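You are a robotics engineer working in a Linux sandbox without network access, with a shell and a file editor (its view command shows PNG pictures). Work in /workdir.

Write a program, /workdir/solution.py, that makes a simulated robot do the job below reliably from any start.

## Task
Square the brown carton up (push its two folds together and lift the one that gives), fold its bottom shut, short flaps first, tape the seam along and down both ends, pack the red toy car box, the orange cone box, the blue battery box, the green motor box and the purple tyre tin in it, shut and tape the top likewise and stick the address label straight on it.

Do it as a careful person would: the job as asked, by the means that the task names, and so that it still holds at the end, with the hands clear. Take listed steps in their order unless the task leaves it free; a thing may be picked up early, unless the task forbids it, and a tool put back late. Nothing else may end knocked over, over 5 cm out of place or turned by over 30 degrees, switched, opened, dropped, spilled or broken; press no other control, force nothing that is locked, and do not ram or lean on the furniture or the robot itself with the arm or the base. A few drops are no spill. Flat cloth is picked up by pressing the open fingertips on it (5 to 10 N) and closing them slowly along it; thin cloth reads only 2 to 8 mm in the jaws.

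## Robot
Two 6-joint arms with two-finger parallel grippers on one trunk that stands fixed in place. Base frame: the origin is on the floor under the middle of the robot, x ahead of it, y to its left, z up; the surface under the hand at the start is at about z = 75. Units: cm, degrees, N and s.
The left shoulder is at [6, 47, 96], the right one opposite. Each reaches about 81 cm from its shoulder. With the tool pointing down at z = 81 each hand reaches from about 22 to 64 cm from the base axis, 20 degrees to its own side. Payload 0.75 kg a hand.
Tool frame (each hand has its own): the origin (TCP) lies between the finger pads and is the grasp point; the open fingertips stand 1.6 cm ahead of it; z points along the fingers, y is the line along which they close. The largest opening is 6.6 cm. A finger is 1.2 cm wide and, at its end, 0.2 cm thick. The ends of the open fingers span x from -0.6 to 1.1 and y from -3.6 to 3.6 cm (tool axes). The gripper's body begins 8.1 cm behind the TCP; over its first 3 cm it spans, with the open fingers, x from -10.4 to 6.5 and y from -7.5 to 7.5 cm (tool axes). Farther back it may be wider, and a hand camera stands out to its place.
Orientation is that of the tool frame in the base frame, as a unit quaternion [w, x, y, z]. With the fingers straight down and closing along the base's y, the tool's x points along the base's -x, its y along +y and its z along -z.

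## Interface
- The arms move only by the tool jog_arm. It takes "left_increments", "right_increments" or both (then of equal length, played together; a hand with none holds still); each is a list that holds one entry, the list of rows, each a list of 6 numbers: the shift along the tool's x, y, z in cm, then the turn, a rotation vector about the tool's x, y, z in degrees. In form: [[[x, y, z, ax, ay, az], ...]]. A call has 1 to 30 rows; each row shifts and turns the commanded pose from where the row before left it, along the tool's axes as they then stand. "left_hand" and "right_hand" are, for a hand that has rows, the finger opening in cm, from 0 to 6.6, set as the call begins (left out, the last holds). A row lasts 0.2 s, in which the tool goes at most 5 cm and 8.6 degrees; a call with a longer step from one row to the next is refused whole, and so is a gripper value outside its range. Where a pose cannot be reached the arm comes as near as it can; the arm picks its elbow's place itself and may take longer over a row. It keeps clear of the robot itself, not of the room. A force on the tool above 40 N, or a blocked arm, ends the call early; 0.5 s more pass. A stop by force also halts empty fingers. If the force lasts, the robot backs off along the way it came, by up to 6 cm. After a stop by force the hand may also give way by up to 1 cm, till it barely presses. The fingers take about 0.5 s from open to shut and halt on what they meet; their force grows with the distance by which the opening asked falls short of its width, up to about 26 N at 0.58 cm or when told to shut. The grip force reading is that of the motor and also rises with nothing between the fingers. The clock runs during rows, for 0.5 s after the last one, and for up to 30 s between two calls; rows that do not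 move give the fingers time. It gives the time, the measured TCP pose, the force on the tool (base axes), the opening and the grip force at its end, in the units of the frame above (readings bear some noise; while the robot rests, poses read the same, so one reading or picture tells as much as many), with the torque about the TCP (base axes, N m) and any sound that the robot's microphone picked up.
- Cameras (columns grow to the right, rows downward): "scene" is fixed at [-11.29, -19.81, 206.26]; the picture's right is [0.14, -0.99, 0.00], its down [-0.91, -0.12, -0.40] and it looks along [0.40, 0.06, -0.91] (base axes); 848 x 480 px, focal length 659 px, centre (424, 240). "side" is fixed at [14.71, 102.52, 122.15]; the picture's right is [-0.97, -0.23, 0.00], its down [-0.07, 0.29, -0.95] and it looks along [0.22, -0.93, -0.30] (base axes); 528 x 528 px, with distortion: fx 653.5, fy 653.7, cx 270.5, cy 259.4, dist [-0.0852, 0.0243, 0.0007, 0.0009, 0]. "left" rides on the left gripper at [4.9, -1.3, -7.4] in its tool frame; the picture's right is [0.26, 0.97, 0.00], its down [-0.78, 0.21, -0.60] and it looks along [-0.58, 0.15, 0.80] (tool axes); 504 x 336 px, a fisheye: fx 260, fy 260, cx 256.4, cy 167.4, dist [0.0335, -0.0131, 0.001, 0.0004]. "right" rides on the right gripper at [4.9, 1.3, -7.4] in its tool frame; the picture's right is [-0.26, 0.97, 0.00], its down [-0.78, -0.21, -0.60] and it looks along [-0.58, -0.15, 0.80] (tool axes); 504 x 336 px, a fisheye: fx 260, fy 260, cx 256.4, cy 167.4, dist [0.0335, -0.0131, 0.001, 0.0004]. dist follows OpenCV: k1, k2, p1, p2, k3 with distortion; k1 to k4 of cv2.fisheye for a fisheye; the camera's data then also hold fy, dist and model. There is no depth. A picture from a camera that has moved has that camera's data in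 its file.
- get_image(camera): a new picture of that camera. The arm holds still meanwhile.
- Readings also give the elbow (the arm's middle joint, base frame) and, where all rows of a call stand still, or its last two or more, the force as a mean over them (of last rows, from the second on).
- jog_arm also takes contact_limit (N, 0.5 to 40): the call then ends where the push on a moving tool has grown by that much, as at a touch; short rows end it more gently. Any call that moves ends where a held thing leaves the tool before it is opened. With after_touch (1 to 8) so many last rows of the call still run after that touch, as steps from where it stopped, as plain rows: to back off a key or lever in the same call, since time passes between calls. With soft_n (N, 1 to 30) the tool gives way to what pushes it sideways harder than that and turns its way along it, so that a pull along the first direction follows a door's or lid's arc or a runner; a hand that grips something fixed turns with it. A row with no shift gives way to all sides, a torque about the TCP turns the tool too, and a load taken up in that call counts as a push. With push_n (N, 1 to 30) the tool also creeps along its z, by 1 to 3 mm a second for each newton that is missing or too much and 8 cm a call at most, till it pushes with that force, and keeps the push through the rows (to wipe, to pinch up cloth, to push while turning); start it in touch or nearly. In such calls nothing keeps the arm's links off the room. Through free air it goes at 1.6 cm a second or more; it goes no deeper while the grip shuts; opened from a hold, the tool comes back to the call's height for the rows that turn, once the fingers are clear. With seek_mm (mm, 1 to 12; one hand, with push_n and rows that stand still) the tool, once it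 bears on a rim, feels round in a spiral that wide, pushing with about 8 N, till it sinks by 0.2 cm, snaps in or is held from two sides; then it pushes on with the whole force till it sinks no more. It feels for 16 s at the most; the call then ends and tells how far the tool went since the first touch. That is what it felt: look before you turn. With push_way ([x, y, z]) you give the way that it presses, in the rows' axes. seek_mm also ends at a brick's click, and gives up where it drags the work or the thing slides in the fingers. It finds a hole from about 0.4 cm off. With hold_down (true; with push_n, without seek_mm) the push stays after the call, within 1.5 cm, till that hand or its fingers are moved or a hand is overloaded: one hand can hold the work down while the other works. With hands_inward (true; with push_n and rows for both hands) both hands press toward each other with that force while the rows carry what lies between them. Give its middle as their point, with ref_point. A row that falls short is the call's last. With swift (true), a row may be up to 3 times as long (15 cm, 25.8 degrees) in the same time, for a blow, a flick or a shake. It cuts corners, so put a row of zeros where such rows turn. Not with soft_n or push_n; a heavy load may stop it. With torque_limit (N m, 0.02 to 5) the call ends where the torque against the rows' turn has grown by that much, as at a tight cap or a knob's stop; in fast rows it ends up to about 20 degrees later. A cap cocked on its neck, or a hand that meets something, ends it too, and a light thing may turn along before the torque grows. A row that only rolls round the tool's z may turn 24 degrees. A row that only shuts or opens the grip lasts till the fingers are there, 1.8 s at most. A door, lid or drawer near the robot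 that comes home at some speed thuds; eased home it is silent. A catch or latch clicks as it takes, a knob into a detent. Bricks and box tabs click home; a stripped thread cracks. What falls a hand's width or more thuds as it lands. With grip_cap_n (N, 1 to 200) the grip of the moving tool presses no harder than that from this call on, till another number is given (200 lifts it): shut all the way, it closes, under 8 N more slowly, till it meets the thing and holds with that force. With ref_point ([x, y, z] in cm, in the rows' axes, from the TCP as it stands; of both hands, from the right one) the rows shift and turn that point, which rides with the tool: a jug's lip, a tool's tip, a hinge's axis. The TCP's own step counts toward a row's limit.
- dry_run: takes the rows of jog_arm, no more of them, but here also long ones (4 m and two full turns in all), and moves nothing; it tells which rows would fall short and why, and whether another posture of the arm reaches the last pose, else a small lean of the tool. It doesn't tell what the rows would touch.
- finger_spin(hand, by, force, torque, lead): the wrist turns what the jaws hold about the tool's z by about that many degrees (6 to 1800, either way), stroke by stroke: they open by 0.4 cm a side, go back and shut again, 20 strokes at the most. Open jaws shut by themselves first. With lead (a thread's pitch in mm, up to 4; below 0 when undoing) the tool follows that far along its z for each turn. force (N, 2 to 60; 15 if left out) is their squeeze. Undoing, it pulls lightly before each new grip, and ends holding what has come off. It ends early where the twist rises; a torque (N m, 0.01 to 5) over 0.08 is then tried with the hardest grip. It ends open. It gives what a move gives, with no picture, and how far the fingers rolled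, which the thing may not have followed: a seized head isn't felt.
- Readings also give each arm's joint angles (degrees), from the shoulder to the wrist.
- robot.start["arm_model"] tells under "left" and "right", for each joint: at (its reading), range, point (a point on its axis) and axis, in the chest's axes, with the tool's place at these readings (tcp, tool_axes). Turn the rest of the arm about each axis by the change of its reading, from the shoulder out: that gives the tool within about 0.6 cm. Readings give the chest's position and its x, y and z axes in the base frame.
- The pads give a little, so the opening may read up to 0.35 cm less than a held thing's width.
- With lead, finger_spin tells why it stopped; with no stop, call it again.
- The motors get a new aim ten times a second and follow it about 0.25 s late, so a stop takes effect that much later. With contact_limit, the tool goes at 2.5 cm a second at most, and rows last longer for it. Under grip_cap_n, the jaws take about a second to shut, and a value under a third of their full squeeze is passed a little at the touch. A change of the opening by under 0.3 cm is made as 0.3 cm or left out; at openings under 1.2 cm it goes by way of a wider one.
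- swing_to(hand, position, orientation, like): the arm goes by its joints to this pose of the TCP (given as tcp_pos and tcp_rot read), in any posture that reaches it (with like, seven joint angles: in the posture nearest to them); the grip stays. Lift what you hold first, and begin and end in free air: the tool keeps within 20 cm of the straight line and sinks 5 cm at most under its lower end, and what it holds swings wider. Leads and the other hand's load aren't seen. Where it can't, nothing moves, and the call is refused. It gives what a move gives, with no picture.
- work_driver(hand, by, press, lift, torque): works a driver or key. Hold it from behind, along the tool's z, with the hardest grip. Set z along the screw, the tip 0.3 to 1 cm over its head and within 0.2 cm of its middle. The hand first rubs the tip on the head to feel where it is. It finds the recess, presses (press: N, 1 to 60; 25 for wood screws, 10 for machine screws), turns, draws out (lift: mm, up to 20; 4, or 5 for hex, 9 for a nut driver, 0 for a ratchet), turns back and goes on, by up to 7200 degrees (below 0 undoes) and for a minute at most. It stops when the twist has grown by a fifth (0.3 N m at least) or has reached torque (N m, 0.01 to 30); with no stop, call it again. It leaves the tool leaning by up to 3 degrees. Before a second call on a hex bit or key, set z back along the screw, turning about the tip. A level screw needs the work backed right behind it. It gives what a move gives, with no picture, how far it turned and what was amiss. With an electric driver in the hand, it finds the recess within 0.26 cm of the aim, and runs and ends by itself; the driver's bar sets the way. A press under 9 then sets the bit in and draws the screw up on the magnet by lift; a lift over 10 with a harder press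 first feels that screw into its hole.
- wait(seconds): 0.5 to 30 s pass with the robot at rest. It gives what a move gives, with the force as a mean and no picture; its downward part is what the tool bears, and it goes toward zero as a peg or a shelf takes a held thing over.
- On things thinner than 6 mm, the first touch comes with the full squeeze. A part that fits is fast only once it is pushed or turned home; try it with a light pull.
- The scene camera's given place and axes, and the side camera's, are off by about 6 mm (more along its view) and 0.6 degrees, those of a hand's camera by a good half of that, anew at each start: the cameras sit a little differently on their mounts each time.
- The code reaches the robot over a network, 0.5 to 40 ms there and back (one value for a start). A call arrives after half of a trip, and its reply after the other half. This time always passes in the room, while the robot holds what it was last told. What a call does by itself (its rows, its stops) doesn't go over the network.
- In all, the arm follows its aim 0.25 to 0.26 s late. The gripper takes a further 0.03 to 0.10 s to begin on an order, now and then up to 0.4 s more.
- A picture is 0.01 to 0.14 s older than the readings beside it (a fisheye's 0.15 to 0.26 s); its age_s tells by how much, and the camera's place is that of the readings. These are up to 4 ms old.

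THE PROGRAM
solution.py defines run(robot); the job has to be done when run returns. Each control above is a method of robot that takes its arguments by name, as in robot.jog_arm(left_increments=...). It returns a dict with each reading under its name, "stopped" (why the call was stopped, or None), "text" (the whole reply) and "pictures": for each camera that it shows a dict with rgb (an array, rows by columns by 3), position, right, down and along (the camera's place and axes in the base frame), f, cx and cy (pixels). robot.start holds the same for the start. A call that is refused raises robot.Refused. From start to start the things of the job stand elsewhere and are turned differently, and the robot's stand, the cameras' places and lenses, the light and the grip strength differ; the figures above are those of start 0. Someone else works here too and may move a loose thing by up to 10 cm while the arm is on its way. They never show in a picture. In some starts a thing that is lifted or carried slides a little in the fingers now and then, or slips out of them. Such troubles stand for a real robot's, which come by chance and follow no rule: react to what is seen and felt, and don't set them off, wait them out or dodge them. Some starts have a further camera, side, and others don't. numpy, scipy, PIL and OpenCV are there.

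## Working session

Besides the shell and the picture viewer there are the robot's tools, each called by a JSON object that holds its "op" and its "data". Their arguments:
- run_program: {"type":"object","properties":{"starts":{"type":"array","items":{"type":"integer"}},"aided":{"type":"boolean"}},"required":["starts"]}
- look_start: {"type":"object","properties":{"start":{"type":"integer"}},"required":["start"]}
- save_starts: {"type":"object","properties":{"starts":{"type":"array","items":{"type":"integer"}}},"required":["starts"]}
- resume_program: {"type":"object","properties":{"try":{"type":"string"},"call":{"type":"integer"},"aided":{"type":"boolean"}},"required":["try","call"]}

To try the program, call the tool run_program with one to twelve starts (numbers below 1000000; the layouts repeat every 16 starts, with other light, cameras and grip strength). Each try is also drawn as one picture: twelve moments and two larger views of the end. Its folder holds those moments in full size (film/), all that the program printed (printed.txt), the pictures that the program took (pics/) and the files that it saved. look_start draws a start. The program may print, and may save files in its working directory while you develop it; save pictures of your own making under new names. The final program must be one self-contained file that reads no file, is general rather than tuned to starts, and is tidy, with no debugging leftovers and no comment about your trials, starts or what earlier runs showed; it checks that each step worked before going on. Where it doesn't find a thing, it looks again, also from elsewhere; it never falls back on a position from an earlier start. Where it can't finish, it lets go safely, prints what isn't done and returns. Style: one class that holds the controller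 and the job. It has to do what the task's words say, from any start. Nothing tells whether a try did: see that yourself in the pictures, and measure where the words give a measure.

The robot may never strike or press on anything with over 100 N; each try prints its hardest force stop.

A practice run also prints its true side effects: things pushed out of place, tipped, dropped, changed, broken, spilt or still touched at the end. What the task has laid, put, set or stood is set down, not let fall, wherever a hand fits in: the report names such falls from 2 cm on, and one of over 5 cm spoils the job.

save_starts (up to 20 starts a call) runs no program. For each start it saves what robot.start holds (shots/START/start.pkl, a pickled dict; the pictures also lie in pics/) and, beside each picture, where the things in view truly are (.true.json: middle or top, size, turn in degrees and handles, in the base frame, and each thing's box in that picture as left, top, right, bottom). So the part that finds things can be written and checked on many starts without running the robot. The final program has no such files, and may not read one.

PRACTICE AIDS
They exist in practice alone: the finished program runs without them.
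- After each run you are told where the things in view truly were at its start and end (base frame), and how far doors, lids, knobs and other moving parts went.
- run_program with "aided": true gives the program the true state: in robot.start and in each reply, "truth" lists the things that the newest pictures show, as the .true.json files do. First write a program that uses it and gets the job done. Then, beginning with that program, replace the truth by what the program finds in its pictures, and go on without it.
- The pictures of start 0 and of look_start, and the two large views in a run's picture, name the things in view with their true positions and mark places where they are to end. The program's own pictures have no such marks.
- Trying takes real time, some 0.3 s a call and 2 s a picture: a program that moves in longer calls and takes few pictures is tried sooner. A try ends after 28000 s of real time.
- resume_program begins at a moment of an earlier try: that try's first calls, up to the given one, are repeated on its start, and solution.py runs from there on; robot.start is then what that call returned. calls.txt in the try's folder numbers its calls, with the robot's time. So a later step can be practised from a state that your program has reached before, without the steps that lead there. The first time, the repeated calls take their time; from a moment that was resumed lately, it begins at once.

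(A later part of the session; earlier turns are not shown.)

View /workdir/shots/15/pics/000_scene.png

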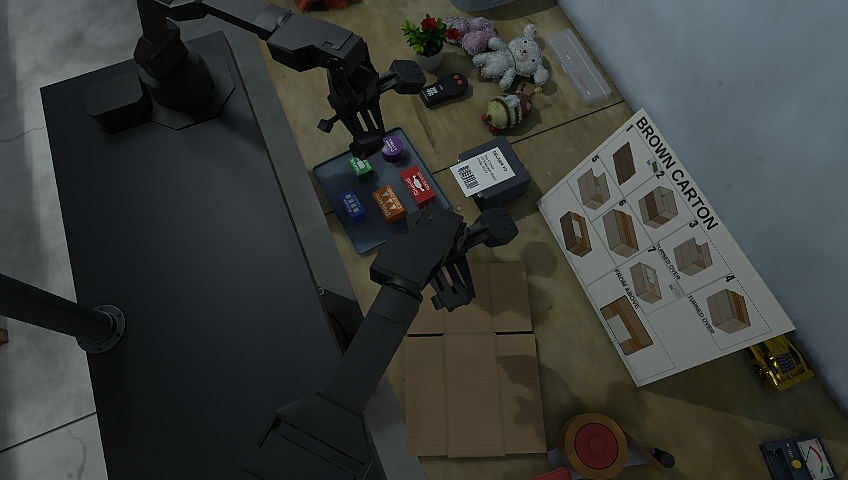

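{"op": "run_program", "data": {"starts": [0,1,2,4,6,9,12,15], "aided": true}}

```text
start 0: the program ran to its end; ended at 1566 s after 840 calls; force stops 0; side effects: none; picture: runs/111_start0/film.png
truly, at the start (base frame, cm): brown carton middle [42.5, -19.2, 75.2], turned -86.0 degrees; red toy car box middle [32.7, 14.3, 77.2], turned -90.0 degrees; brown carton inside top [38.1, -19.5, 82.8], turned -86.0 degrees; orange cone box middle [40.1, 14.7, 77.0], turned -90.0 degrees; blue battery box middle [47.0, 11.5, 77.2], turned -90.0 degrees; green motor box middle [41.1, 3.5, 76.9], turned -90.0 degrees; purple tyre tin middle [33.1, 3.1, 77.2], turned -90.0 degrees; address label middle [62.0, 3.2, 82.5], turned -94.0 degrees; brown carton left bottom flap middle [33.8, -16.3, 75.8], turned to 0.0 degrees (shut 90.0, open 0.0); brown carton left wall middle [42.2, -15.7, 75.8], turned to 2.0 degrees (shut 90.0, open 0.0); brown carton front bottom flap middle [33.6, -19.9, 75.2], turned to 0.0 degrees (shut 90.0, open 0.0); brown carton left top flap middle [50.7, -15.0, 75.8], turned to 0.0 degrees (shut 90.0, open 0.0); brown carton front top flap middle [51.4, -18.5, 75.2], turned to 0.0 degrees (shut 90.0, open 0.0); brown carton back wall middle [43.7, -34.1, 76.1], turned to 178.0 degrees (shut 90.0, open 0.0); brown carton back bottom flap middle [34.8, -34.8, 76.1], turned to 0.0 degrees (shut 90.0, open 0.0); grey order tray middle [39.5, 9.5, 75.6], turned -90.0 degrees
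truly, at the end (base frame, cm): brown carton middle [39.0, -20.5, 80.2], turned 0.0 degrees; red toy car box middle [44.7, -25.2, 77.7], turned -91.0 degrees; brown carton inside top [39.0, -28.3, 76.1], turned 0.0 degrees; orange cone box middle [33.8, -24.7, 77.5], turned 89.0 degrees; blue battery box middle [39.2, -23.8, 77.3], turned 91.0 degrees; green motor box middle [45.5, 1.0, 76.9], turned -98.0 degrees; purple tyre tin middle [33.1, 3.1, 77.2], turned -90.0 degrees; address label middle [62.0, 3.2, 82.5], turned -94.0 degrees; brown carton back top flap middle [39.3, -35.5, 89.8], turned to -1.4 degrees (shut 90.0, open 0.0); red tape gun middle [43.9, -51.1, 77.9], turned -8.0 degrees; brown carton back wall middle [39.3, -35.8, 80.9], turned to 91.6 degrees (shut 90.0, open 0.0); brown carton right top flap middle [50.3, -27.9, 89.0], turned to 0.0 degrees (shut 90.0, open 0.0); brown carton left top flap middle [28.0, -27.7, 89.0], turned to 0.0 degrees (shut 90.0, open 0.0); brown carton back bottom flap middle [39.3, -32.2, 75.5], turned to 87.6 degrees (shut 90.0, open 0.0); brown carton right wall middle [50.3, -28.2, 80.6], turned to 88.4 degrees (shut 90.0, open 0.0); brown carton front top flap middle [39.0, -20.1, 89.1], turned to 0.3 degrees (shut 90.0, open 0.0)
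truly, parts that move: brown carton left bottom flap turns from 90 (shut) to 0 (open) degrees: 0 at the start, 0 to 111 on the way, 89.7 at the end; brown carton left wall turns from 90 (shut) to 0 (open) degrees: 2 at the start, 2 to 90.4 on the way, 88.4 at the end; brown carton front bottom flap turns from 90 (shut) to 0 (open) degrees: 0 at the start, -2.7 to 90.4 on the way, 90.1 at the end; brown carton left top flap turns from 90 (shut) to 0 (open) degrees: 0 at the start, 0 to 0 on the way, 0 at the end; brown carton front top flap turns from 90 (shut) to 0 (open) degrees: 0 at the start, -5.9 to 6.9 on the way, 0.3 at the end; brown carton back wall turns from 90 (shut) to 0 (open) degrees: 178 at the start, 89.6 to 178 on the way, 91.6 at the end; brown carton back bottom flap turns from 90 (shut) to 0 (open) degrees: 0 at the start, -2.7 to 90.4 on the way, 87.6 at the end; reverse button slides from 0 (shut) to 2 (open) mm: -0 at the start, -0 to -0 on the way, -0 at the end
While taping its bottom: some of the tape is missing
While taping its bottom: an arm was stopped on its way (stopped in row 10 (right hand): the held thing left the tool; the commanded pose is now the measured one)
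While packing the blue box: the blue box is not to be seen
While packing the blue box: the blue box is not to be seen
While packing the blue box: the blue box is not to be seen
FAIL packing the blue box 840

start 1: the program ran to its end; ended at 1487 s after 864 calls; force stops 0; side effects: none; picture: runs/111_start1/film.png
truly, at the start (base frame, cm): brown carton middle [43.8, -6.8, 75.2], turned -79.0 degrees; red toy car box middle [37.7, 29.3, 77.2], turned -90.0 degrees; brown carton inside top [39.5, -7.7, 82.8], turned -79.0 degrees; orange cone box middle [45.1, 29.7, 77.0], turned -90.0 degrees; blue battery box middle [52.0, 26.5, 77.2], turned -90.0 degrees; green motor box middle [46.1, 18.5, 76.9], turned -90.0 degrees; purple tyre tin middle [38.1, 18.1, 77.2], turned -90.0 degrees; address label middle [65.2, 17.9, 82.5], turned -93.0 degrees; brown carton left bottom flap middle [34.8, -5.0, 75.8], turned to 0.0 degrees (shut 90.0, open 0.0); brown carton front bottom flap middle [35.1, -8.5, 75.2], turned to 0.0 degrees (shut 90.0, open 0.0); brown carton left wall middle [43.2, -3.4, 75.8], turned to 2.0 degrees (shut 90.0, open 0.0); brown carton back bottom flap middle [38.1, -23.2, 76.1], turned to 0.0 degrees (shut 90.0, open 0.0); brown carton back wall middle [46.8, -21.5, 76.1], turned to 178.0 degrees (shut 90.0, open 0.0); brown carton left top flap middle [51.5, -1.7, 75.8], turned to 0.0 degrees (shut 90.0, open 0.0); brown carton right bottom flap middle [39.1, -26.6, 75.4], turned to -0.0 degrees (shut 90.0, open 0.0); brown carton front top flap middle [52.6, -5.1, 75.2], turned to 0.0 degrees (shut 90.0, open 0.0)
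truly, at the end (base frame, cm): brown carton middle [42.0, -3.6, 80.2], turned -11.0 degrees; red toy car box middle [47.1, -9.2, 77.5], turned -99.0 degrees; brown carton inside top [40.6, -11.1, 75.8], turned -11.0 degrees; orange cone box middle [35.4, -6.9, 77.3], turned 74.0 degrees; blue battery box middle [41.3, -7.4, 77.1], turned -101.0 degrees; green motor box middle [34.7, -14.2, 77.2], turned 79.0 degrees; purple tyre tin middle [40.2, -15.4, 77.1], turned -17.0 degrees; address label middle [41.3, -9.3, 85.5], turned -101.0 degrees; brown carton left top flap middle [33.5, -9.7, 84.9], turned to 90.0 degrees (shut 90.0, open 0.0); brown carton left wall middle [29.7, -9.1, 80.2], turned to 89.0 degrees (shut 90.0, open 0.0); brown carton back top flap middle [40.1, -15.0, 85.3], turned to 90.2 degrees (shut 90.0, open 0.0); brown carton back wall middle [39.4, -18.7, 80.2], turned to 91.0 degrees (shut 90.0, open 0.0); brown carton left bottom flap middle [33.5, -9.7, 75.5], turned to 89.7 degrees (shut 90.0, open 0.0); brown carton front top flap middle [41.3, -7.3, 85.3], turned to 90.3 degrees (shut 90.0, open 0.0)
truly, parts that move: brown carton left bottom flap turns from 90 (shut) to 0 (open) degrees: 0 at the start, 0 to 112 on the way, 89.7 at the end; brown carton front bottom flap turns from 90 (shut) to 0 (open) degrees: 0 at the start, -2.8 to 90.4 on the way, 90 at the end; brown carton left wall turns from 90 (shut) to 0 (open) degrees: 2 at the start, 2 to 91.9 on the way, 89 at the end; brown carton back bottom flap turns from 90 (shut) to 0 (open) degrees: 0 at the start, -2.9 to 90.3 on the way, 90 at the end; brown carton back wall turns from 90 (shut) to 0 (open) degrees: 178 at the start, 88.1 to 178 on the way, 91 at the end; brown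 carton left top flap turns from 90 (shut) to 0 (open) degrees: 0 at the start, 0 to 100.2 on the way, 90 at the end; brown carton right bottom flap turns from 90 (shut) to 0 (open) degrees: -0 at the start, -0 to 97.2 on the way, 89.7 at the end; brown carton front top flap turns from 90 (shut) to 0 (open) degrees: 0 at the start, -2.4 to 90.4 on the way, 90.3 at the end
ALL DONE

start 2: the program ran to its end; ended at 1670 s after 961 calls; force stops 0; side effects: none; picture: runs/111_start2/film.png
truly, at the start (base frame, cm): brown carton middle [37.9, -3.6, 75.2], turned -80.0 degrees; red toy car box middle [27.7, 29.3, 77.2], turned -90.0 degrees; brown carton inside top [33.5, -4.4, 82.8], turned -80.0 degrees; orange cone box middle [35.1, 29.7, 77.0], turned -90.0 degrees; blue battery box middle [42.0, 26.5, 77.2], turned -90.0 degrees; green motor box middle [36.1, 18.5, 76.9], turned -90.0 degrees; purple tyre tin middle [28.1, 18.1, 77.2], turned -90.0 degrees; address label middle [53.8, 16.8, 82.5], turned -90.0 degrees; grey order tray middle [34.5, 24.5, 75.6], turned -90.0 degrees; brown carton left bottom flap middle [29.0, -1.6, 75.8], turned to 0.0 degrees (shut 90.0, open 0.0); brown carton front bottom flap middle [29.2, -5.1, 75.2], turned to 0.0 degrees (shut 90.0, open 0.0); brown carton left wall middle [37.3, -0.2, 75.8], turned to 2.0 degrees (shut 90.0, open 0.0); label feeder middle [56.4, 16.8, 78.7], turned -90.0 degrees; brown carton left top flap middle [45.7, 1.3, 75.8], turned to 0.0 degrees (shut 90.0, open 0.0); brown carton front top flap middle [46.7, -2.1, 75.2], turned to 0.0 degrees (shut 90.0, open 0.0); brown carton back bottom flap middle [31.7, -19.9, 76.1], turned to 0.0 degrees (shut 90.0, open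 0.0)
truly, at the end (base frame, cm): brown carton middle [39.4, -4.2, 80.2], turned -6.0 degrees; red toy car box middle [45.0, -9.3, 77.5], turned -95.0 degrees; brown carton inside top [38.6, -11.8, 75.8], turned -6.0 degrees; orange cone box middle [33.3, -8.0, 77.3], turned 80.0 degrees; blue battery box middle [39.5, -7.7, 77.1], turned -97.0 degrees; green motor box middle [32.7, -15.0, 77.2], turned -99.0 degrees; purple tyre tin middle [38.5, -15.5, 77.1], turned 130.0 degrees; address label middle [39.0, -9.6, 85.6], turned -96.0 degrees; brown carton left top flap middle [31.4, -11.0, 84.9], turned to 90.0 degrees (shut 90.0, open 0.0); brown carton left wall middle [27.6, -10.6, 80.2], turned to 88.9 degrees (shut 90.0, open 0.0); brown carton back top flap middle [38.4, -15.7, 85.3], turned to 89.6 degrees (shut 90.0, open 0.0); brown carton back wall middle [38.0, -19.5, 80.2], turned to 91.1 degrees (shut 90.0, open 0.0); brown carton left bottom flap middle [31.4, -11.0, 75.5], turned to 89.7 degrees (shut 90.0, open 0.0); grey order tray middle [37.0, 23.0, 75.6], turned -89.0 degrees; brown carton front top flap middle [39.0, -8.0, 85.3], turned to 90.3 degrees (shut 90.0, open 0.0); brown carton back bottom flap middle [38.4, -15.7, 75.2], turned to 90.0 degrees (shut 90.0, open 0.0)
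truly, parts that move: brown carton left bottom flap turns from 90 (shut) to 0 (open) degrees: 0 at the start, 0 to 113.6 on the way, 89.7 at the end; brown carton front bottom flap turns from 90 (shut) to 0 (open) degrees: 0 at the start, -2.8 to 90.4 on the way, 90 at the end; brown carton left wall turns from 90 (shut) to 0 (open) degrees: 2 at the start, 2 to 91.1 on the way, 88.9 at the end; brown carton left top flap turns from 90 (shut) to 0 (open) degrees: 0 at the start, 0 to 110.8 on the way, 90 at the end; brown carton front top flap turns from 90 (shut) to 0 (open) degrees: 0 at the start, -4.4 to 90.4 on the way, 90.3 at the end; brown carton back bottom flap turns from 90 (shut) to 0 (open) degrees: 0 at the start, -2.7 to 90.4 on the way, 90 at the end; brown carton right bottom flap turns from 90 (shut) to 0 (open) degrees: -0 at the start, -0 to 96.5 on the way, 89.7 at the end; brown carton back wall turns from 90 (shut) to 0 (open) degrees: 178 at the start, 88.9 to 178 on the way, 91.1 at the end
ALL DONE

start 4: the program ran to its end; ended at 2103 s after 1146 calls; force stops 1, the hardest at 55 N; side effects: none; picture: runs/111_start4/film.png
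truly, at the start (base frame, cm): brown carton middle [38.5, -1.5, 75.2], turned -79.0 degrees; red toy car box middle [41.1, 32.6, 77.2], turned -179.0 degrees; brown carton inside top [34.1, -2.3, 82.8], turned -79.0 degrees; orange cone box middle [41.6, 25.2, 77.0], turned -179.0 degrees; blue battery box middle [38.5, 18.2, 77.2], turned -179.0 degrees; green motor box middle [30.4, 24.0, 76.9], turned -179.0 degrees; purple tyre tin middle [29.9, 32.0, 77.2], turned -179.0 degrees; address label middle [62.0, 12.8, 82.5], turned -97.0 degrees; brown carton left wall middle [37.8, 2.0, 75.8], turned to 2.0 degrees (shut 90.0, open 0.0); brown carton left bottom flap middle [29.5, 0.4, 75.8], turned to 0.0 degrees (shut 90.0, open 0.0); grey order tray middle [36.4, 25.7, 75.6], turned -179.0 degrees; brown carton front bottom flap middle [29.8, -3.2, 75.2], turned to 0.0 degrees (shut 90.0, open 0.0); brown carton left top flap middle [46.1, 3.6, 75.8], turned to 0.0 degrees (shut 90.0, open 0.0); brown carton back wall middle [41.3, -16.2, 76.1], turned to 178.0 degrees (shut 90.0, open 0.0); brown carton front top flap middle [47.2, 0.2, 75.2], turned to 0.0 degrees (shut 90.0, open 0.0); brown carton back bottom flap middle [32.6, -17.9, 76.1], turned to 0.0 degrees (shut 90.0, open 0.0)
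truly, at the end (base frame, cm): brown carton middle [42.8, -4.4, 80.2], turned -11.0 degrees; red toy car box middle [47.6, -10.1, 77.5], turned -95.0 degrees; brown carton inside top [41.3, -12.0, 75.8], turned -11.0 degrees; orange cone box middle [36.6, -8.1, 77.3], turned 76.0 degrees; blue battery box middle [42.5, -8.2, 77.1], turned -101.0 degrees; green motor box middle [35.5, -15.4, 77.2], turned -102.0 degrees; purple tyre tin middle [41.2, -16.6, 77.1], turned -139.0 degrees; address label middle [42.0, -10.1, 85.6], turned -101.0 degrees; brown carton left top flap middle [34.3, -10.5, 84.9], turned to 90.0 degrees (shut 90.0, open 0.0); brown carton left wall middle [30.5, -9.9, 80.2], turned to 88.8 degrees (shut 90.0, open 0.0); brown carton back top flap middle [40.9, -15.8, 85.4], turned to 88.7 degrees (shut 90.0, open 0.0); grey order tray middle [36.4, 25.7, 75.6], turned -179.0 degrees; brown carton back wall middle [40.1, -19.6, 80.2], turned to 91.2 degrees (shut 90.0, open 0.0); brown carton left bottom flap middle [34.3, -10.5, 75.5], turned to 89.7 degrees (shut 90.0, open 0.0); brown carton front top flap middle [42.1, -8.2, 85.3], turned to 90.3 degrees (shut 90.0, open 0.0)
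truly, parts that move: brown carton left wall turns from 90 (shut) to 0 (open) degrees: 2 at the start, 2 to 91.1 on the way, 88.8 at the end; brown carton left bottom flap turns from 90 (shut) to 0 (open) degrees: 0 at the start, 0 to 107.3 on the way, 89.7 at the end; brown carton front bottom flap turns from 90 (shut) to 0 (open) degrees: 0 at the start, -2.6 to 90.4 on the way, 90 at the end; brown carton left top flap turns from 90 (shut) to 0 (open) degrees: 0 at the start, 0 to 113.8 on the way, 90 at the end; brown carton back wall turns from 90 (shut) to 0 (open) degrees: 178 at the start, 88.9 to 178 on the way, 91.2 at the end; brown carton front top flap turns from 90 (shut) to 0 (open) degrees: 0 at the start, -1.8 to 90.4 on the way, 90.3 at the end; brown carton back bottom flap turns from 90 (shut) to 0 (open) degrees: 0 at the start, -1.5 to 90.4 on the way, 90 at the end; brown carton right bottom flap turns from 90 (shut) to 0 (open) degrees: -0 at the start, -1.3 to 108.6 on the way, 89.7 at the end
While folding its bottom shut: the carton has slid away from the near flap
While folding its bottom shut: the carton has slid away from the near flap
While taping its bottom: an arm was stopped on its way (stopped in row 14 (right hand): the force on the tool passed its limit at 55 N (the readings are from after the stop); the commanded pose is now the measured one)
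While taping its top: some of the tape is missing
ALL DONE

start 6: the program ran to its end; ended at 1141 s after 570 calls; force stops 0; side effects: none; picture: runs/111_start6/film.png
truly, at the start (base frame, cm): brown carton middle [43.0, -10.9, 75.2], turned -114.0 degrees; red toy car box middle [32.7, 24.3, 77.2], turned -90.0 degrees; brown carton inside top [39.0, -9.1, 82.8], turned -114.0 degrees; orange cone box middle [40.1, 24.7, 77.0], turned -90.0 degrees; blue battery box middle [47.0, 21.5, 77.2], turned -90.0 degrees; green motor box middle [41.1, 13.5, 76.9], turned -90.0 degrees; purple tyre tin middle [33.1, 13.1, 77.2], turned -90.0 degrees; address label middle [58.3, 13.8, 82.5], turned -91.0 degrees; brown carton left bottom flap middle [36.7, -4.3, 75.8], turned to 0.0 degrees (shut 90.0, open 0.0); brown carton front bottom flap middle [34.9, -7.3, 75.2], turned to 0.0 degrees (shut 90.0, open 0.0); brown carton left wall middle [44.4, -7.6, 75.8], turned to 2.0 degrees (shut 90.0, open 0.0); brown carton back bottom flap middle [28.9, -21.1, 76.1], turned to 0.0 degrees (shut 90.0, open 0.0); brown carton back wall middle [37.1, -24.6, 76.1], turned to 178.0 degrees (shut 90.0, open 0.0); brown carton right bottom flap middle [27.9, -24.4, 75.4], turned to -0.0 degrees (shut 90.0, open 0.0); brown carton left top flap middle [52.2, -11.0, 75.8], turned to 0.0 degrees (shut 90.0, open 0.0); brown carton front top flap middle [51.2, -14.4, 75.2], turned to 0.0 degrees (shut 90.0, open 0.0)
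truly, at the end (base frame, cm): brown carton middle [43.9, -2.2, 87.6], turned 165.0 degrees; red toy car box middle [32.7, 24.3, 77.2], turned -90.0 degrees; brown carton inside top [41.9, -9.6, 92.1], turned 165.0 degrees; orange cone box middle [40.1, 24.7, 77.0], turned -90.0 degrees; blue battery box middle [47.0, 21.5, 77.2], turned -90.0 degrees; green motor box middle [41.1, 13.5, 76.9], turned -90.0 degrees; purple tyre tin middle [33.1, 13.1, 77.2], turned -90.0 degrees; address label middle [58.3, 13.8, 82.5], turned -91.0 degrees; brown carton right wall middle [30.8, -6.6, 87.6], turned to 87.4 degrees (shut 90.0, open 0.0); brown carton right bottom flap middle [34.4, -7.8, 92.3], turned to 90.0 degrees (shut 90.0, open 0.0); brown carton right top flap middle [30.8, -6.6, 79.2], turned to -0.0 degrees (shut 90.0, open 0.0); brown carton back bottom flap middle [40.3, -13.2, 92.8], turned to 88.5 degrees (shut 90.0, open 0.0); brown carton back wall middle [39.3, -16.9, 87.6], turned to 92.6 degrees (shut 90.0, open 0.0); brown carton front bottom flap middle [42.9, -5.9, 92.7], turned to 90.3 degrees (shut 90.0, open 0.0); brown carton back top flap middle [39.3, -16.9, 78.8], turned to 0.2 degrees (shut 90.0, open 0.0); brown carton left bottom flap middle [48.8, -11.3, 92.3], turned to 90.0 degrees (shut 90.0, open 0.0)
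truly, parts that move: brown carton left bottom flap turns from 90 (shut) to 0 (open) degrees: 0 at the start, 0 to 114.9 on the way, 90 at the end; brown carton front bottom flap turns from 90 (shut) to 0 (open) degrees: 0 at the start, -2.5 to 90.4 on the way, 90.3 at the end; brown carton left wall turns from 90 (shut) to 0 (open) degrees: 2 at the start, 2 to 93 on the way, 87.4 at the end; brown carton back bottom flap turns from 90 (shut) to 0 (open) degrees: 0 at the start, -3.5 to 90.3 on the way, 88.5 at the end; brown carton back wall turns from 90 (shut) to 0 (open) degrees: 178 at the start, 87 to 178 on the way, 92.6 at the end; brown carton right bottom flap turns from 90 (shut) to 0 (open) degrees: -0 at the start, -0 to 96.5 on the way, 90 at the end; brown carton left top flap turns from 90 (shut) to 0 (open) degrees: 0 at the start, 0 to 0 on the way, 0 at the end; brown carton front top flap turns from 90 (shut) to 0 (open) degrees: 0 at the start, 0 to 3.1 on the way, 0.9 at the end
While taping its bottom: an arm was stopped on its way (stopped in row 7 (right hand): the held thing left the tool; the commanded pose is now the measured one)
While taping its bottom: some of the tape is missing
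While taping its bottom: some of the tape is missing
FAIL taping its bottom 570

start 9: the program ran to its end; ended at 327 s after 171 calls; force stops 0; side effects: parcel right bottom is still touched; picture: runs/111_start9/film.png
truly, at the start (base frame, cm): brown carton middle [50.8, -7.2, 75.2], turned -90.0 degrees; red toy car box middle [52.7, 12.8, 77.2], turned 88.0 degrees; brown carton inside top [46.3, -7.2, 82.8], turned -90.0 degrees; orange cone box middle [45.3, 12.6, 77.0], turned 88.0 degrees; blue battery box middle [38.5, 16.1, 77.2], turned 88.0 degrees; green motor box middle [44.7, 23.9, 76.9], turned 88.0 degrees; purple tyre tin middle [52.7, 24.0, 77.2], turned 88.0 degrees; address label middle [63.9, 12.5, 82.5], turned -90.0 degrees; grey order tray middle [46.1, 17.8, 75.6], turned 88.0 degrees; brown carton left bottom flap middle [42.3, -3.7, 75.8], turned to 0.0 degrees (shut 90.0, open 0.0); brown carton front bottom flap middle [41.9, -7.2, 75.2], turned to 0.0 degrees (shut 90.0, open 0.0); brown carton back bottom flap middle [41.9, -22.2, 76.1], turned to 0.0 degrees (shut 90.0, open 0.0); brown carton left wall middle [50.8, -3.7, 75.8], turned to 2.0 degrees (shut 90.0, open 0.0); brown carton right bottom flap middle [42.3, -25.7, 75.4], turned to -0.0 degrees (shut 90.0, open 0.0); brown carton back wall middle [50.8, -22.2, 76.1], turned to 178.0 degrees (shut 90.0, open 0.0); label feeder middle [66.5, 12.5, 78.7], turned -90.0 degrees
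truly, at the end (base frame, cm): brown carton middle [46.5, -5.0, 87.7], turned 173.0 degrees; red toy car box middle [52.7, 12.8, 77.2], turned 88.0 degrees; brown carton inside top [45.5, -12.6, 92.2], turned 173.0 degrees; orange cone box middle [45.3, 12.6, 77.0], turned 88.0 degrees; blue battery box middle [38.5, 16.1, 77.2], turned 88.0 degrees; green motor box middle [44.7, 23.9, 76.9], turned 88.0 degrees; purple tyre tin middle [52.7, 24.0, 77.2], turned 88.0 degrees; address label middle [63.9, 12.5, 82.5], turned -90.0 degrees; brown carton right wall middle [34.1, -11.3, 87.6], turned to 86.9 degrees (shut 90.0, open 0.0); brown carton right bottom flap middle [34.1, -11.2, 96.1], turned to 1.6 degrees (shut 90.0, open 0.0); brown carton back bottom flap middle [43.8, -20.2, 96.6], turned to -0.5 degrees (shut 90.0, open 0.0); brown carton back wall middle [43.9, -20.2, 87.7], turned to 93.1 degrees (shut 90.0, open 0.0); brown carton front bottom flap middle [46.4, -4.9, 96.6], turned to -1.4 degrees (shut 90.0, open 0.0); brown carton left bottom flap middle [52.7, -13.3, 93.8], turned to 70.5 degrees (shut 90.0, open 0.0); brown carton right top flap middle [34.1, -11.2, 79.1], turned to 0.0 degrees (shut 90.0, open 0.0); brown carton left wall middle [56.3, -13.9, 87.9], turned to 86.9 degrees (shut 90.0, open 0.0)
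truly, parts that move: brown carton left bottom flap turns from 90 (shut) to 0 (open) degrees: 0 at the start, 0 to 98.3 on the way, 70.5 at the end; brown carton front bottom flap turns from 90 (shut) to 0 (open) degrees: 0 at the start, -2.6 to 0.1 on the way, -1.4 at the end; brown carton back bottom flap turns from 90 (shut) to 0 (open) degrees: 0 at the start, -2.9 to 1.3 on the way, -0.5 at the end; brown carton left wall turns from 90 (shut) to 0 (open) degrees: 2 at the start, 2 to 90.7 on the way, 86.9 at the end; brown carton right bottom flap turns from 90 (shut) to 0 (open) degrees: -0 at the start, -0.3 to 4.2 on the way, 1.6 at the end; brown carton back wall turns from 90 (shut) to 0 (open) degrees: 178 at the start, 89.4 to 178 on the way, 93.1 at the end; brown carton left top flap turns from 90 (shut) to 0 (open) degrees: 0 at the start, 0 to 0 on the way, 0 at the end; brown carton front top flap turns from 90 (shut) to 0 (open) degrees: 0 at the start, 0 to 1.5 on the way, 1.3 at the end
While folding its bottom shut: the carton has slid away from the near flap
While folding its bottom shut: the carton has slid away from the near flap
While folding its bottom shut: the carton has slid away from the near flap
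FAIL folding its bottom shut 171

start 12: the program ran to its end; ended at 507 s after 252 calls; force stops 1, the hardest at 44 N; side effects: parcel gun is still touched; picture: runs/111_start12/film.png
truly, at the start (base frame, cm): red toy car box middle [42.7, 24.3, 77.2], turned -90.0 degrees; brown carton inside top [47.1, -11.0, 82.8], turned -95.0 degrees; orange cone box middle [50.1, 24.7, 77.0], turned -90.0 degrees; blue battery box middle [57.0, 21.5, 77.2], turned -90.0 degrees; green motor box middle [51.1, 13.5, 76.9], turned -90.0 degrees; purple tyre tin middle [43.1, 13.1, 77.2], turned -90.0 degrees; address label middle [68.2, 12.8, 82.5], turned -85.0 degrees; brown carton left bottom flap middle [43.4, -7.2, 75.8], turned to 0.0 degrees (shut 90.0, open 0.0); brown carton front bottom flap middle [42.7, -10.7, 75.2], turned to 0.0 degrees (shut 90.0, open 0.0); brown carton back bottom flap middle [41.5, -25.6, 76.1], turned to 0.0 degrees (shut 90.0, open 0.0); grey order tray middle [49.5, 19.5, 75.6], turned -90.0 degrees; brown carton right bottom flap middle [41.6, -29.1, 75.4], turned to -0.0 degrees (shut 90.0, open 0.0); brown carton left wall middle [51.8, -7.9, 75.8], turned to 2.0 degrees (shut 90.0, open 0.0); brown carton back wall middle [50.4, -26.3, 76.1], turned to 178.0 degrees (shut 90.0, open 0.0); brown carton right wall middle [50.1, -29.8, 75.4], turned to 2.0 degrees (shut 90.0, open 0.0)
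truly, at the end (base frame, cm): brown carton middle [45.1, -3.4, 87.6], turned 165.0 degrees; red toy car box middle [42.7, 24.3, 77.2], turned -90.0 degrees; brown carton inside top [43.0, -10.8, 92.1], turned 165.0 degrees; orange cone box middle [50.1, 24.7, 77.0], turned -90.0 degrees; blue battery box middle [57.0, 21.5, 77.2], turned -90.0 degrees; green motor box middle [51.1, 13.5, 76.9], turned -90.0 degrees; purple tyre tin middle [43.1, 13.1, 77.2], turned -90.0 degrees; address label middle [68.2, 12.8, 82.5], turned -85.0 degrees; red tape gun middle [41.2, -70.1, 77.7], turned -178.0 degrees; notebook middle [73.0, -68.0, 75.6], turned -6.0 degrees; yellow duster middle [62.3, -94.2, 75.1], its own corners [[51.3, -84.9, 75.1], [52.8, -104.6, 75.2], [72.6, -103.1, 75.2], [71.1, -83.5, 75.2]], 100% lying open
truly, parts that move: brown carton left bottom flap turns from 90 (shut) to 0 (open) degrees: 0 at the start, 0 to 107.8 on the way, 90 at the end; brown carton front bottom flap turns from 90 (shut) to 0 (open) degrees: 0 at the start, -9.7 to 90.4 on the way, 90.3 at the end; brown carton back bottom flap turns from 90 (shut) to 0 (open) degrees: 0 at the start, -1.5 to 90.3 on the way, 89.8 at the end; brown carton right bottom flap turns from 90 (shut) to 0 (open) degrees: -0 at the start, -0 to 90.1 on the way, 90 at the end; brown carton left wall turns from 90 (shut) to 0 (open) degrees: 2 at the start, 2 to 89.5 on the way, 89.2 at the end; brown carton back wall turns from 90 (shut) to 0 (open) degrees: 178 at the start, 90.5 to 178 on the way, 90.8 at the end; brown carton right wall turns from 90 (shut) to 0 (open) degrees: 2 at the start, 2 to 89.5 on the way, 89.2 at the end; brown carton left top flap turns from 90 (shut) to 0 (open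) degrees: 0 at the start, 0 to 0 on the way, 0 at the end
While taping its bottom: an arm was stopped on its way (stopped in row 27 (right hand): the held thing left the tool; the commanded pose is now the measured one)
While taping its bottom: the handle is not between the fingers
While taping its bottom: an arm was stopped on its way (stopped in row 4 (right hand): the force on the tool passed its limit at 44 N (the readings are from after the stop); the commanded pose is now the measured one)
FAIL taping its bottom 252

start 15: the program ran to its end; ended at 280 s after 145 calls; force stops 0; side effects: none; picture: runs/111_start15/film.png
truly, at the start (base frame, cm): brown carton middle [43.4, -22.5, 75.2], turned -112.0 degrees; red toy car box middle [44.9, 7.0, 77.2], turned 96.0 degrees; brown carton inside top [39.2, -20.9, 82.8], turned -112.0 degrees; orange cone box middle [37.6, 5.8, 77.0], turned 96.0 degrees; blue battery box middle [30.4, 8.2, 77.2], turned 96.0 degrees; green motor box middle [35.3, 16.8, 76.9], turned 96.0 degrees; purple tyre tin middle [43.3, 18.1, 77.2], turned 96.0 degrees; address label middle [57.7, 2.5, 82.5], turned -87.0 degrees; brown carton left bottom flap middle [36.8, -16.1, 75.8], turned to 0.0 degrees (shut 90.0, open 0.0); brown carton front bottom flap middle [35.1, -19.2, 75.2], turned to 0.0 degrees (shut 90.0, open 0.0); brown carton left wall middle [44.7, -19.3, 75.8], turned to 2.0 degrees (shut 90.0, open 0.0); grey order tray middle [37.6, 11.0, 75.6], turned 96.0 degrees; brown carton back bottom flap middle [29.6, -33.2, 76.1], turned to 0.0 degrees (shut 90.0, open 0.0); brown carton left top flap middle [52.6, -22.4, 75.8], turned to 0.0 degrees (shut 90.0, open 0.0); brown carton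 back wall middle [37.8, -36.5, 76.1], turned to 178.0 degrees (shut 90.0, open 0.0); brown carton front top flap middle [51.6, -25.8, 75.2], turned to 0.0 degrees (shut 90.0, open 0.0)
truly, at the end (base frame, cm): brown carton middle [50.0, -8.4, 87.6], turned 176.0 degrees; red toy car box middle [44.9, 7.0, 77.2], turned 96.0 degrees; brown carton inside top [49.4, -16.1, 92.1], turned 176.0 degrees; orange cone box middle [37.6, 5.8, 77.0], turned 96.0 degrees; blue battery box middle [30.4, 8.2, 77.2], turned 96.0 degrees; green motor box middle [35.3, 16.8, 76.9], turned 96.0 degrees; purple tyre tin middle [43.3, 18.1, 77.2], turned 96.0 degrees; address label middle [57.7, 2.5, 82.5], turned -87.0 degrees; brown carton right bottom flap middle [38.1, -15.2, 96.1], turned to 4.1 degrees (shut 90.0, open 0.0); brown carton right wall middle [37.9, -15.2, 87.6], turned to 86.6 degrees (shut 90.0, open 0.0); brown carton right top flap middle [37.9, -15.2, 79.2], turned to 0.0 degrees (shut 90.0, open 0.0); brown carton back bottom flap middle [48.0, -23.6, 96.5], turned to 0.1 degrees (shut 90.0, open 0.0); brown carton back wall middle [48.0, -23.6, 87.6], turned to 93.4 degrees (shut 90.0, open 0.0); brown carton front bottom flap middle [50.0, -8.3, 96.5], turned to -1.8 degrees (shut 90.0, open 0.0); brown carton back top flap middle [48.0, -23.7, 78.8], turned to -1.3 degrees (shut 90.0, open 0.0); brown carton front top flap middle [50.0, -8.5, 78.8], turned to 1.5 degrees (shut 90.0, open 0.0)
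truly, parts that move: brown carton left bottom flap turns from 90 (shut) to 0 (open) degrees: 0 at the start, 0 to 98 on the way, 68.2 at the end; brown carton front bottom flap turns from 90 (shut) to 0 (open) degrees: 0 at the start, -2.9 to 0.1 on the way, -1.8 at the end; brown carton left wall turns from 90 (shut) to 0 (open) degrees: 2 at the start, 2 to 89.4 on the way, 86.6 at the end; brown carton back bottom flap turns from 90 (shut) to 0 (open) degrees: 0 at the start, -1.9 to 2.8 on the way, 0.1 at the end; brown carton left top flap turns from 90 (shut) to 0 (open) degrees: 0 at the start, 0 to 0 on the way, 0 at the end; brown carton back wall turns from 90 (shut) to 0 (open) degrees: 178 at the start, 90.6 to 178 on the way, 93.4 at the end; brown carton front top flap turns from 90 (shut) to 0 (open) degrees: 0 at the start, 0 to 1.5 on the way, 1.5 at the end; brown carton right bottom flap turns from 90 (shut) to 0 (open) degrees: -0 at the start, -0 to 10.9 on the way, 4.1 at the end
While folding its bottom shut: the carton has slid away from the near flap
While folding its bottom shut: the carton has slid away from the near flap
While folding its bottom shut: an arm was stopped on its way (stopped in row 20 (left hand): the arm was blocked (hand on the other arm); the commanded pose is now the measured one)
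FAIL folding its bottom shut 145
```

```bash
cd /workdir && ls runs | tail -12 && wc -l p/*.py
```

```text
107_start5
108_start5
109_start5
110_start5
111_start0
111_start1
111_start12
111_start15
111_start2
111_start4
111_start6
111_start9
   226 p/00_geo.py
   250 p/10_see.py
   220 p/20_move.py
   110 p/25_cal.py
   162 p/30_square.py
    97 p/33_carry.py
   114 p/35_flaps.py
   269 p/40_tape.py
   113 p/45_pack.py
    81 p/50_label.py
    59 p/90_run.py
    85 p/95_dev.py
    53 p/mock.py
    37 p/mockpatch.py
  1876 total
```

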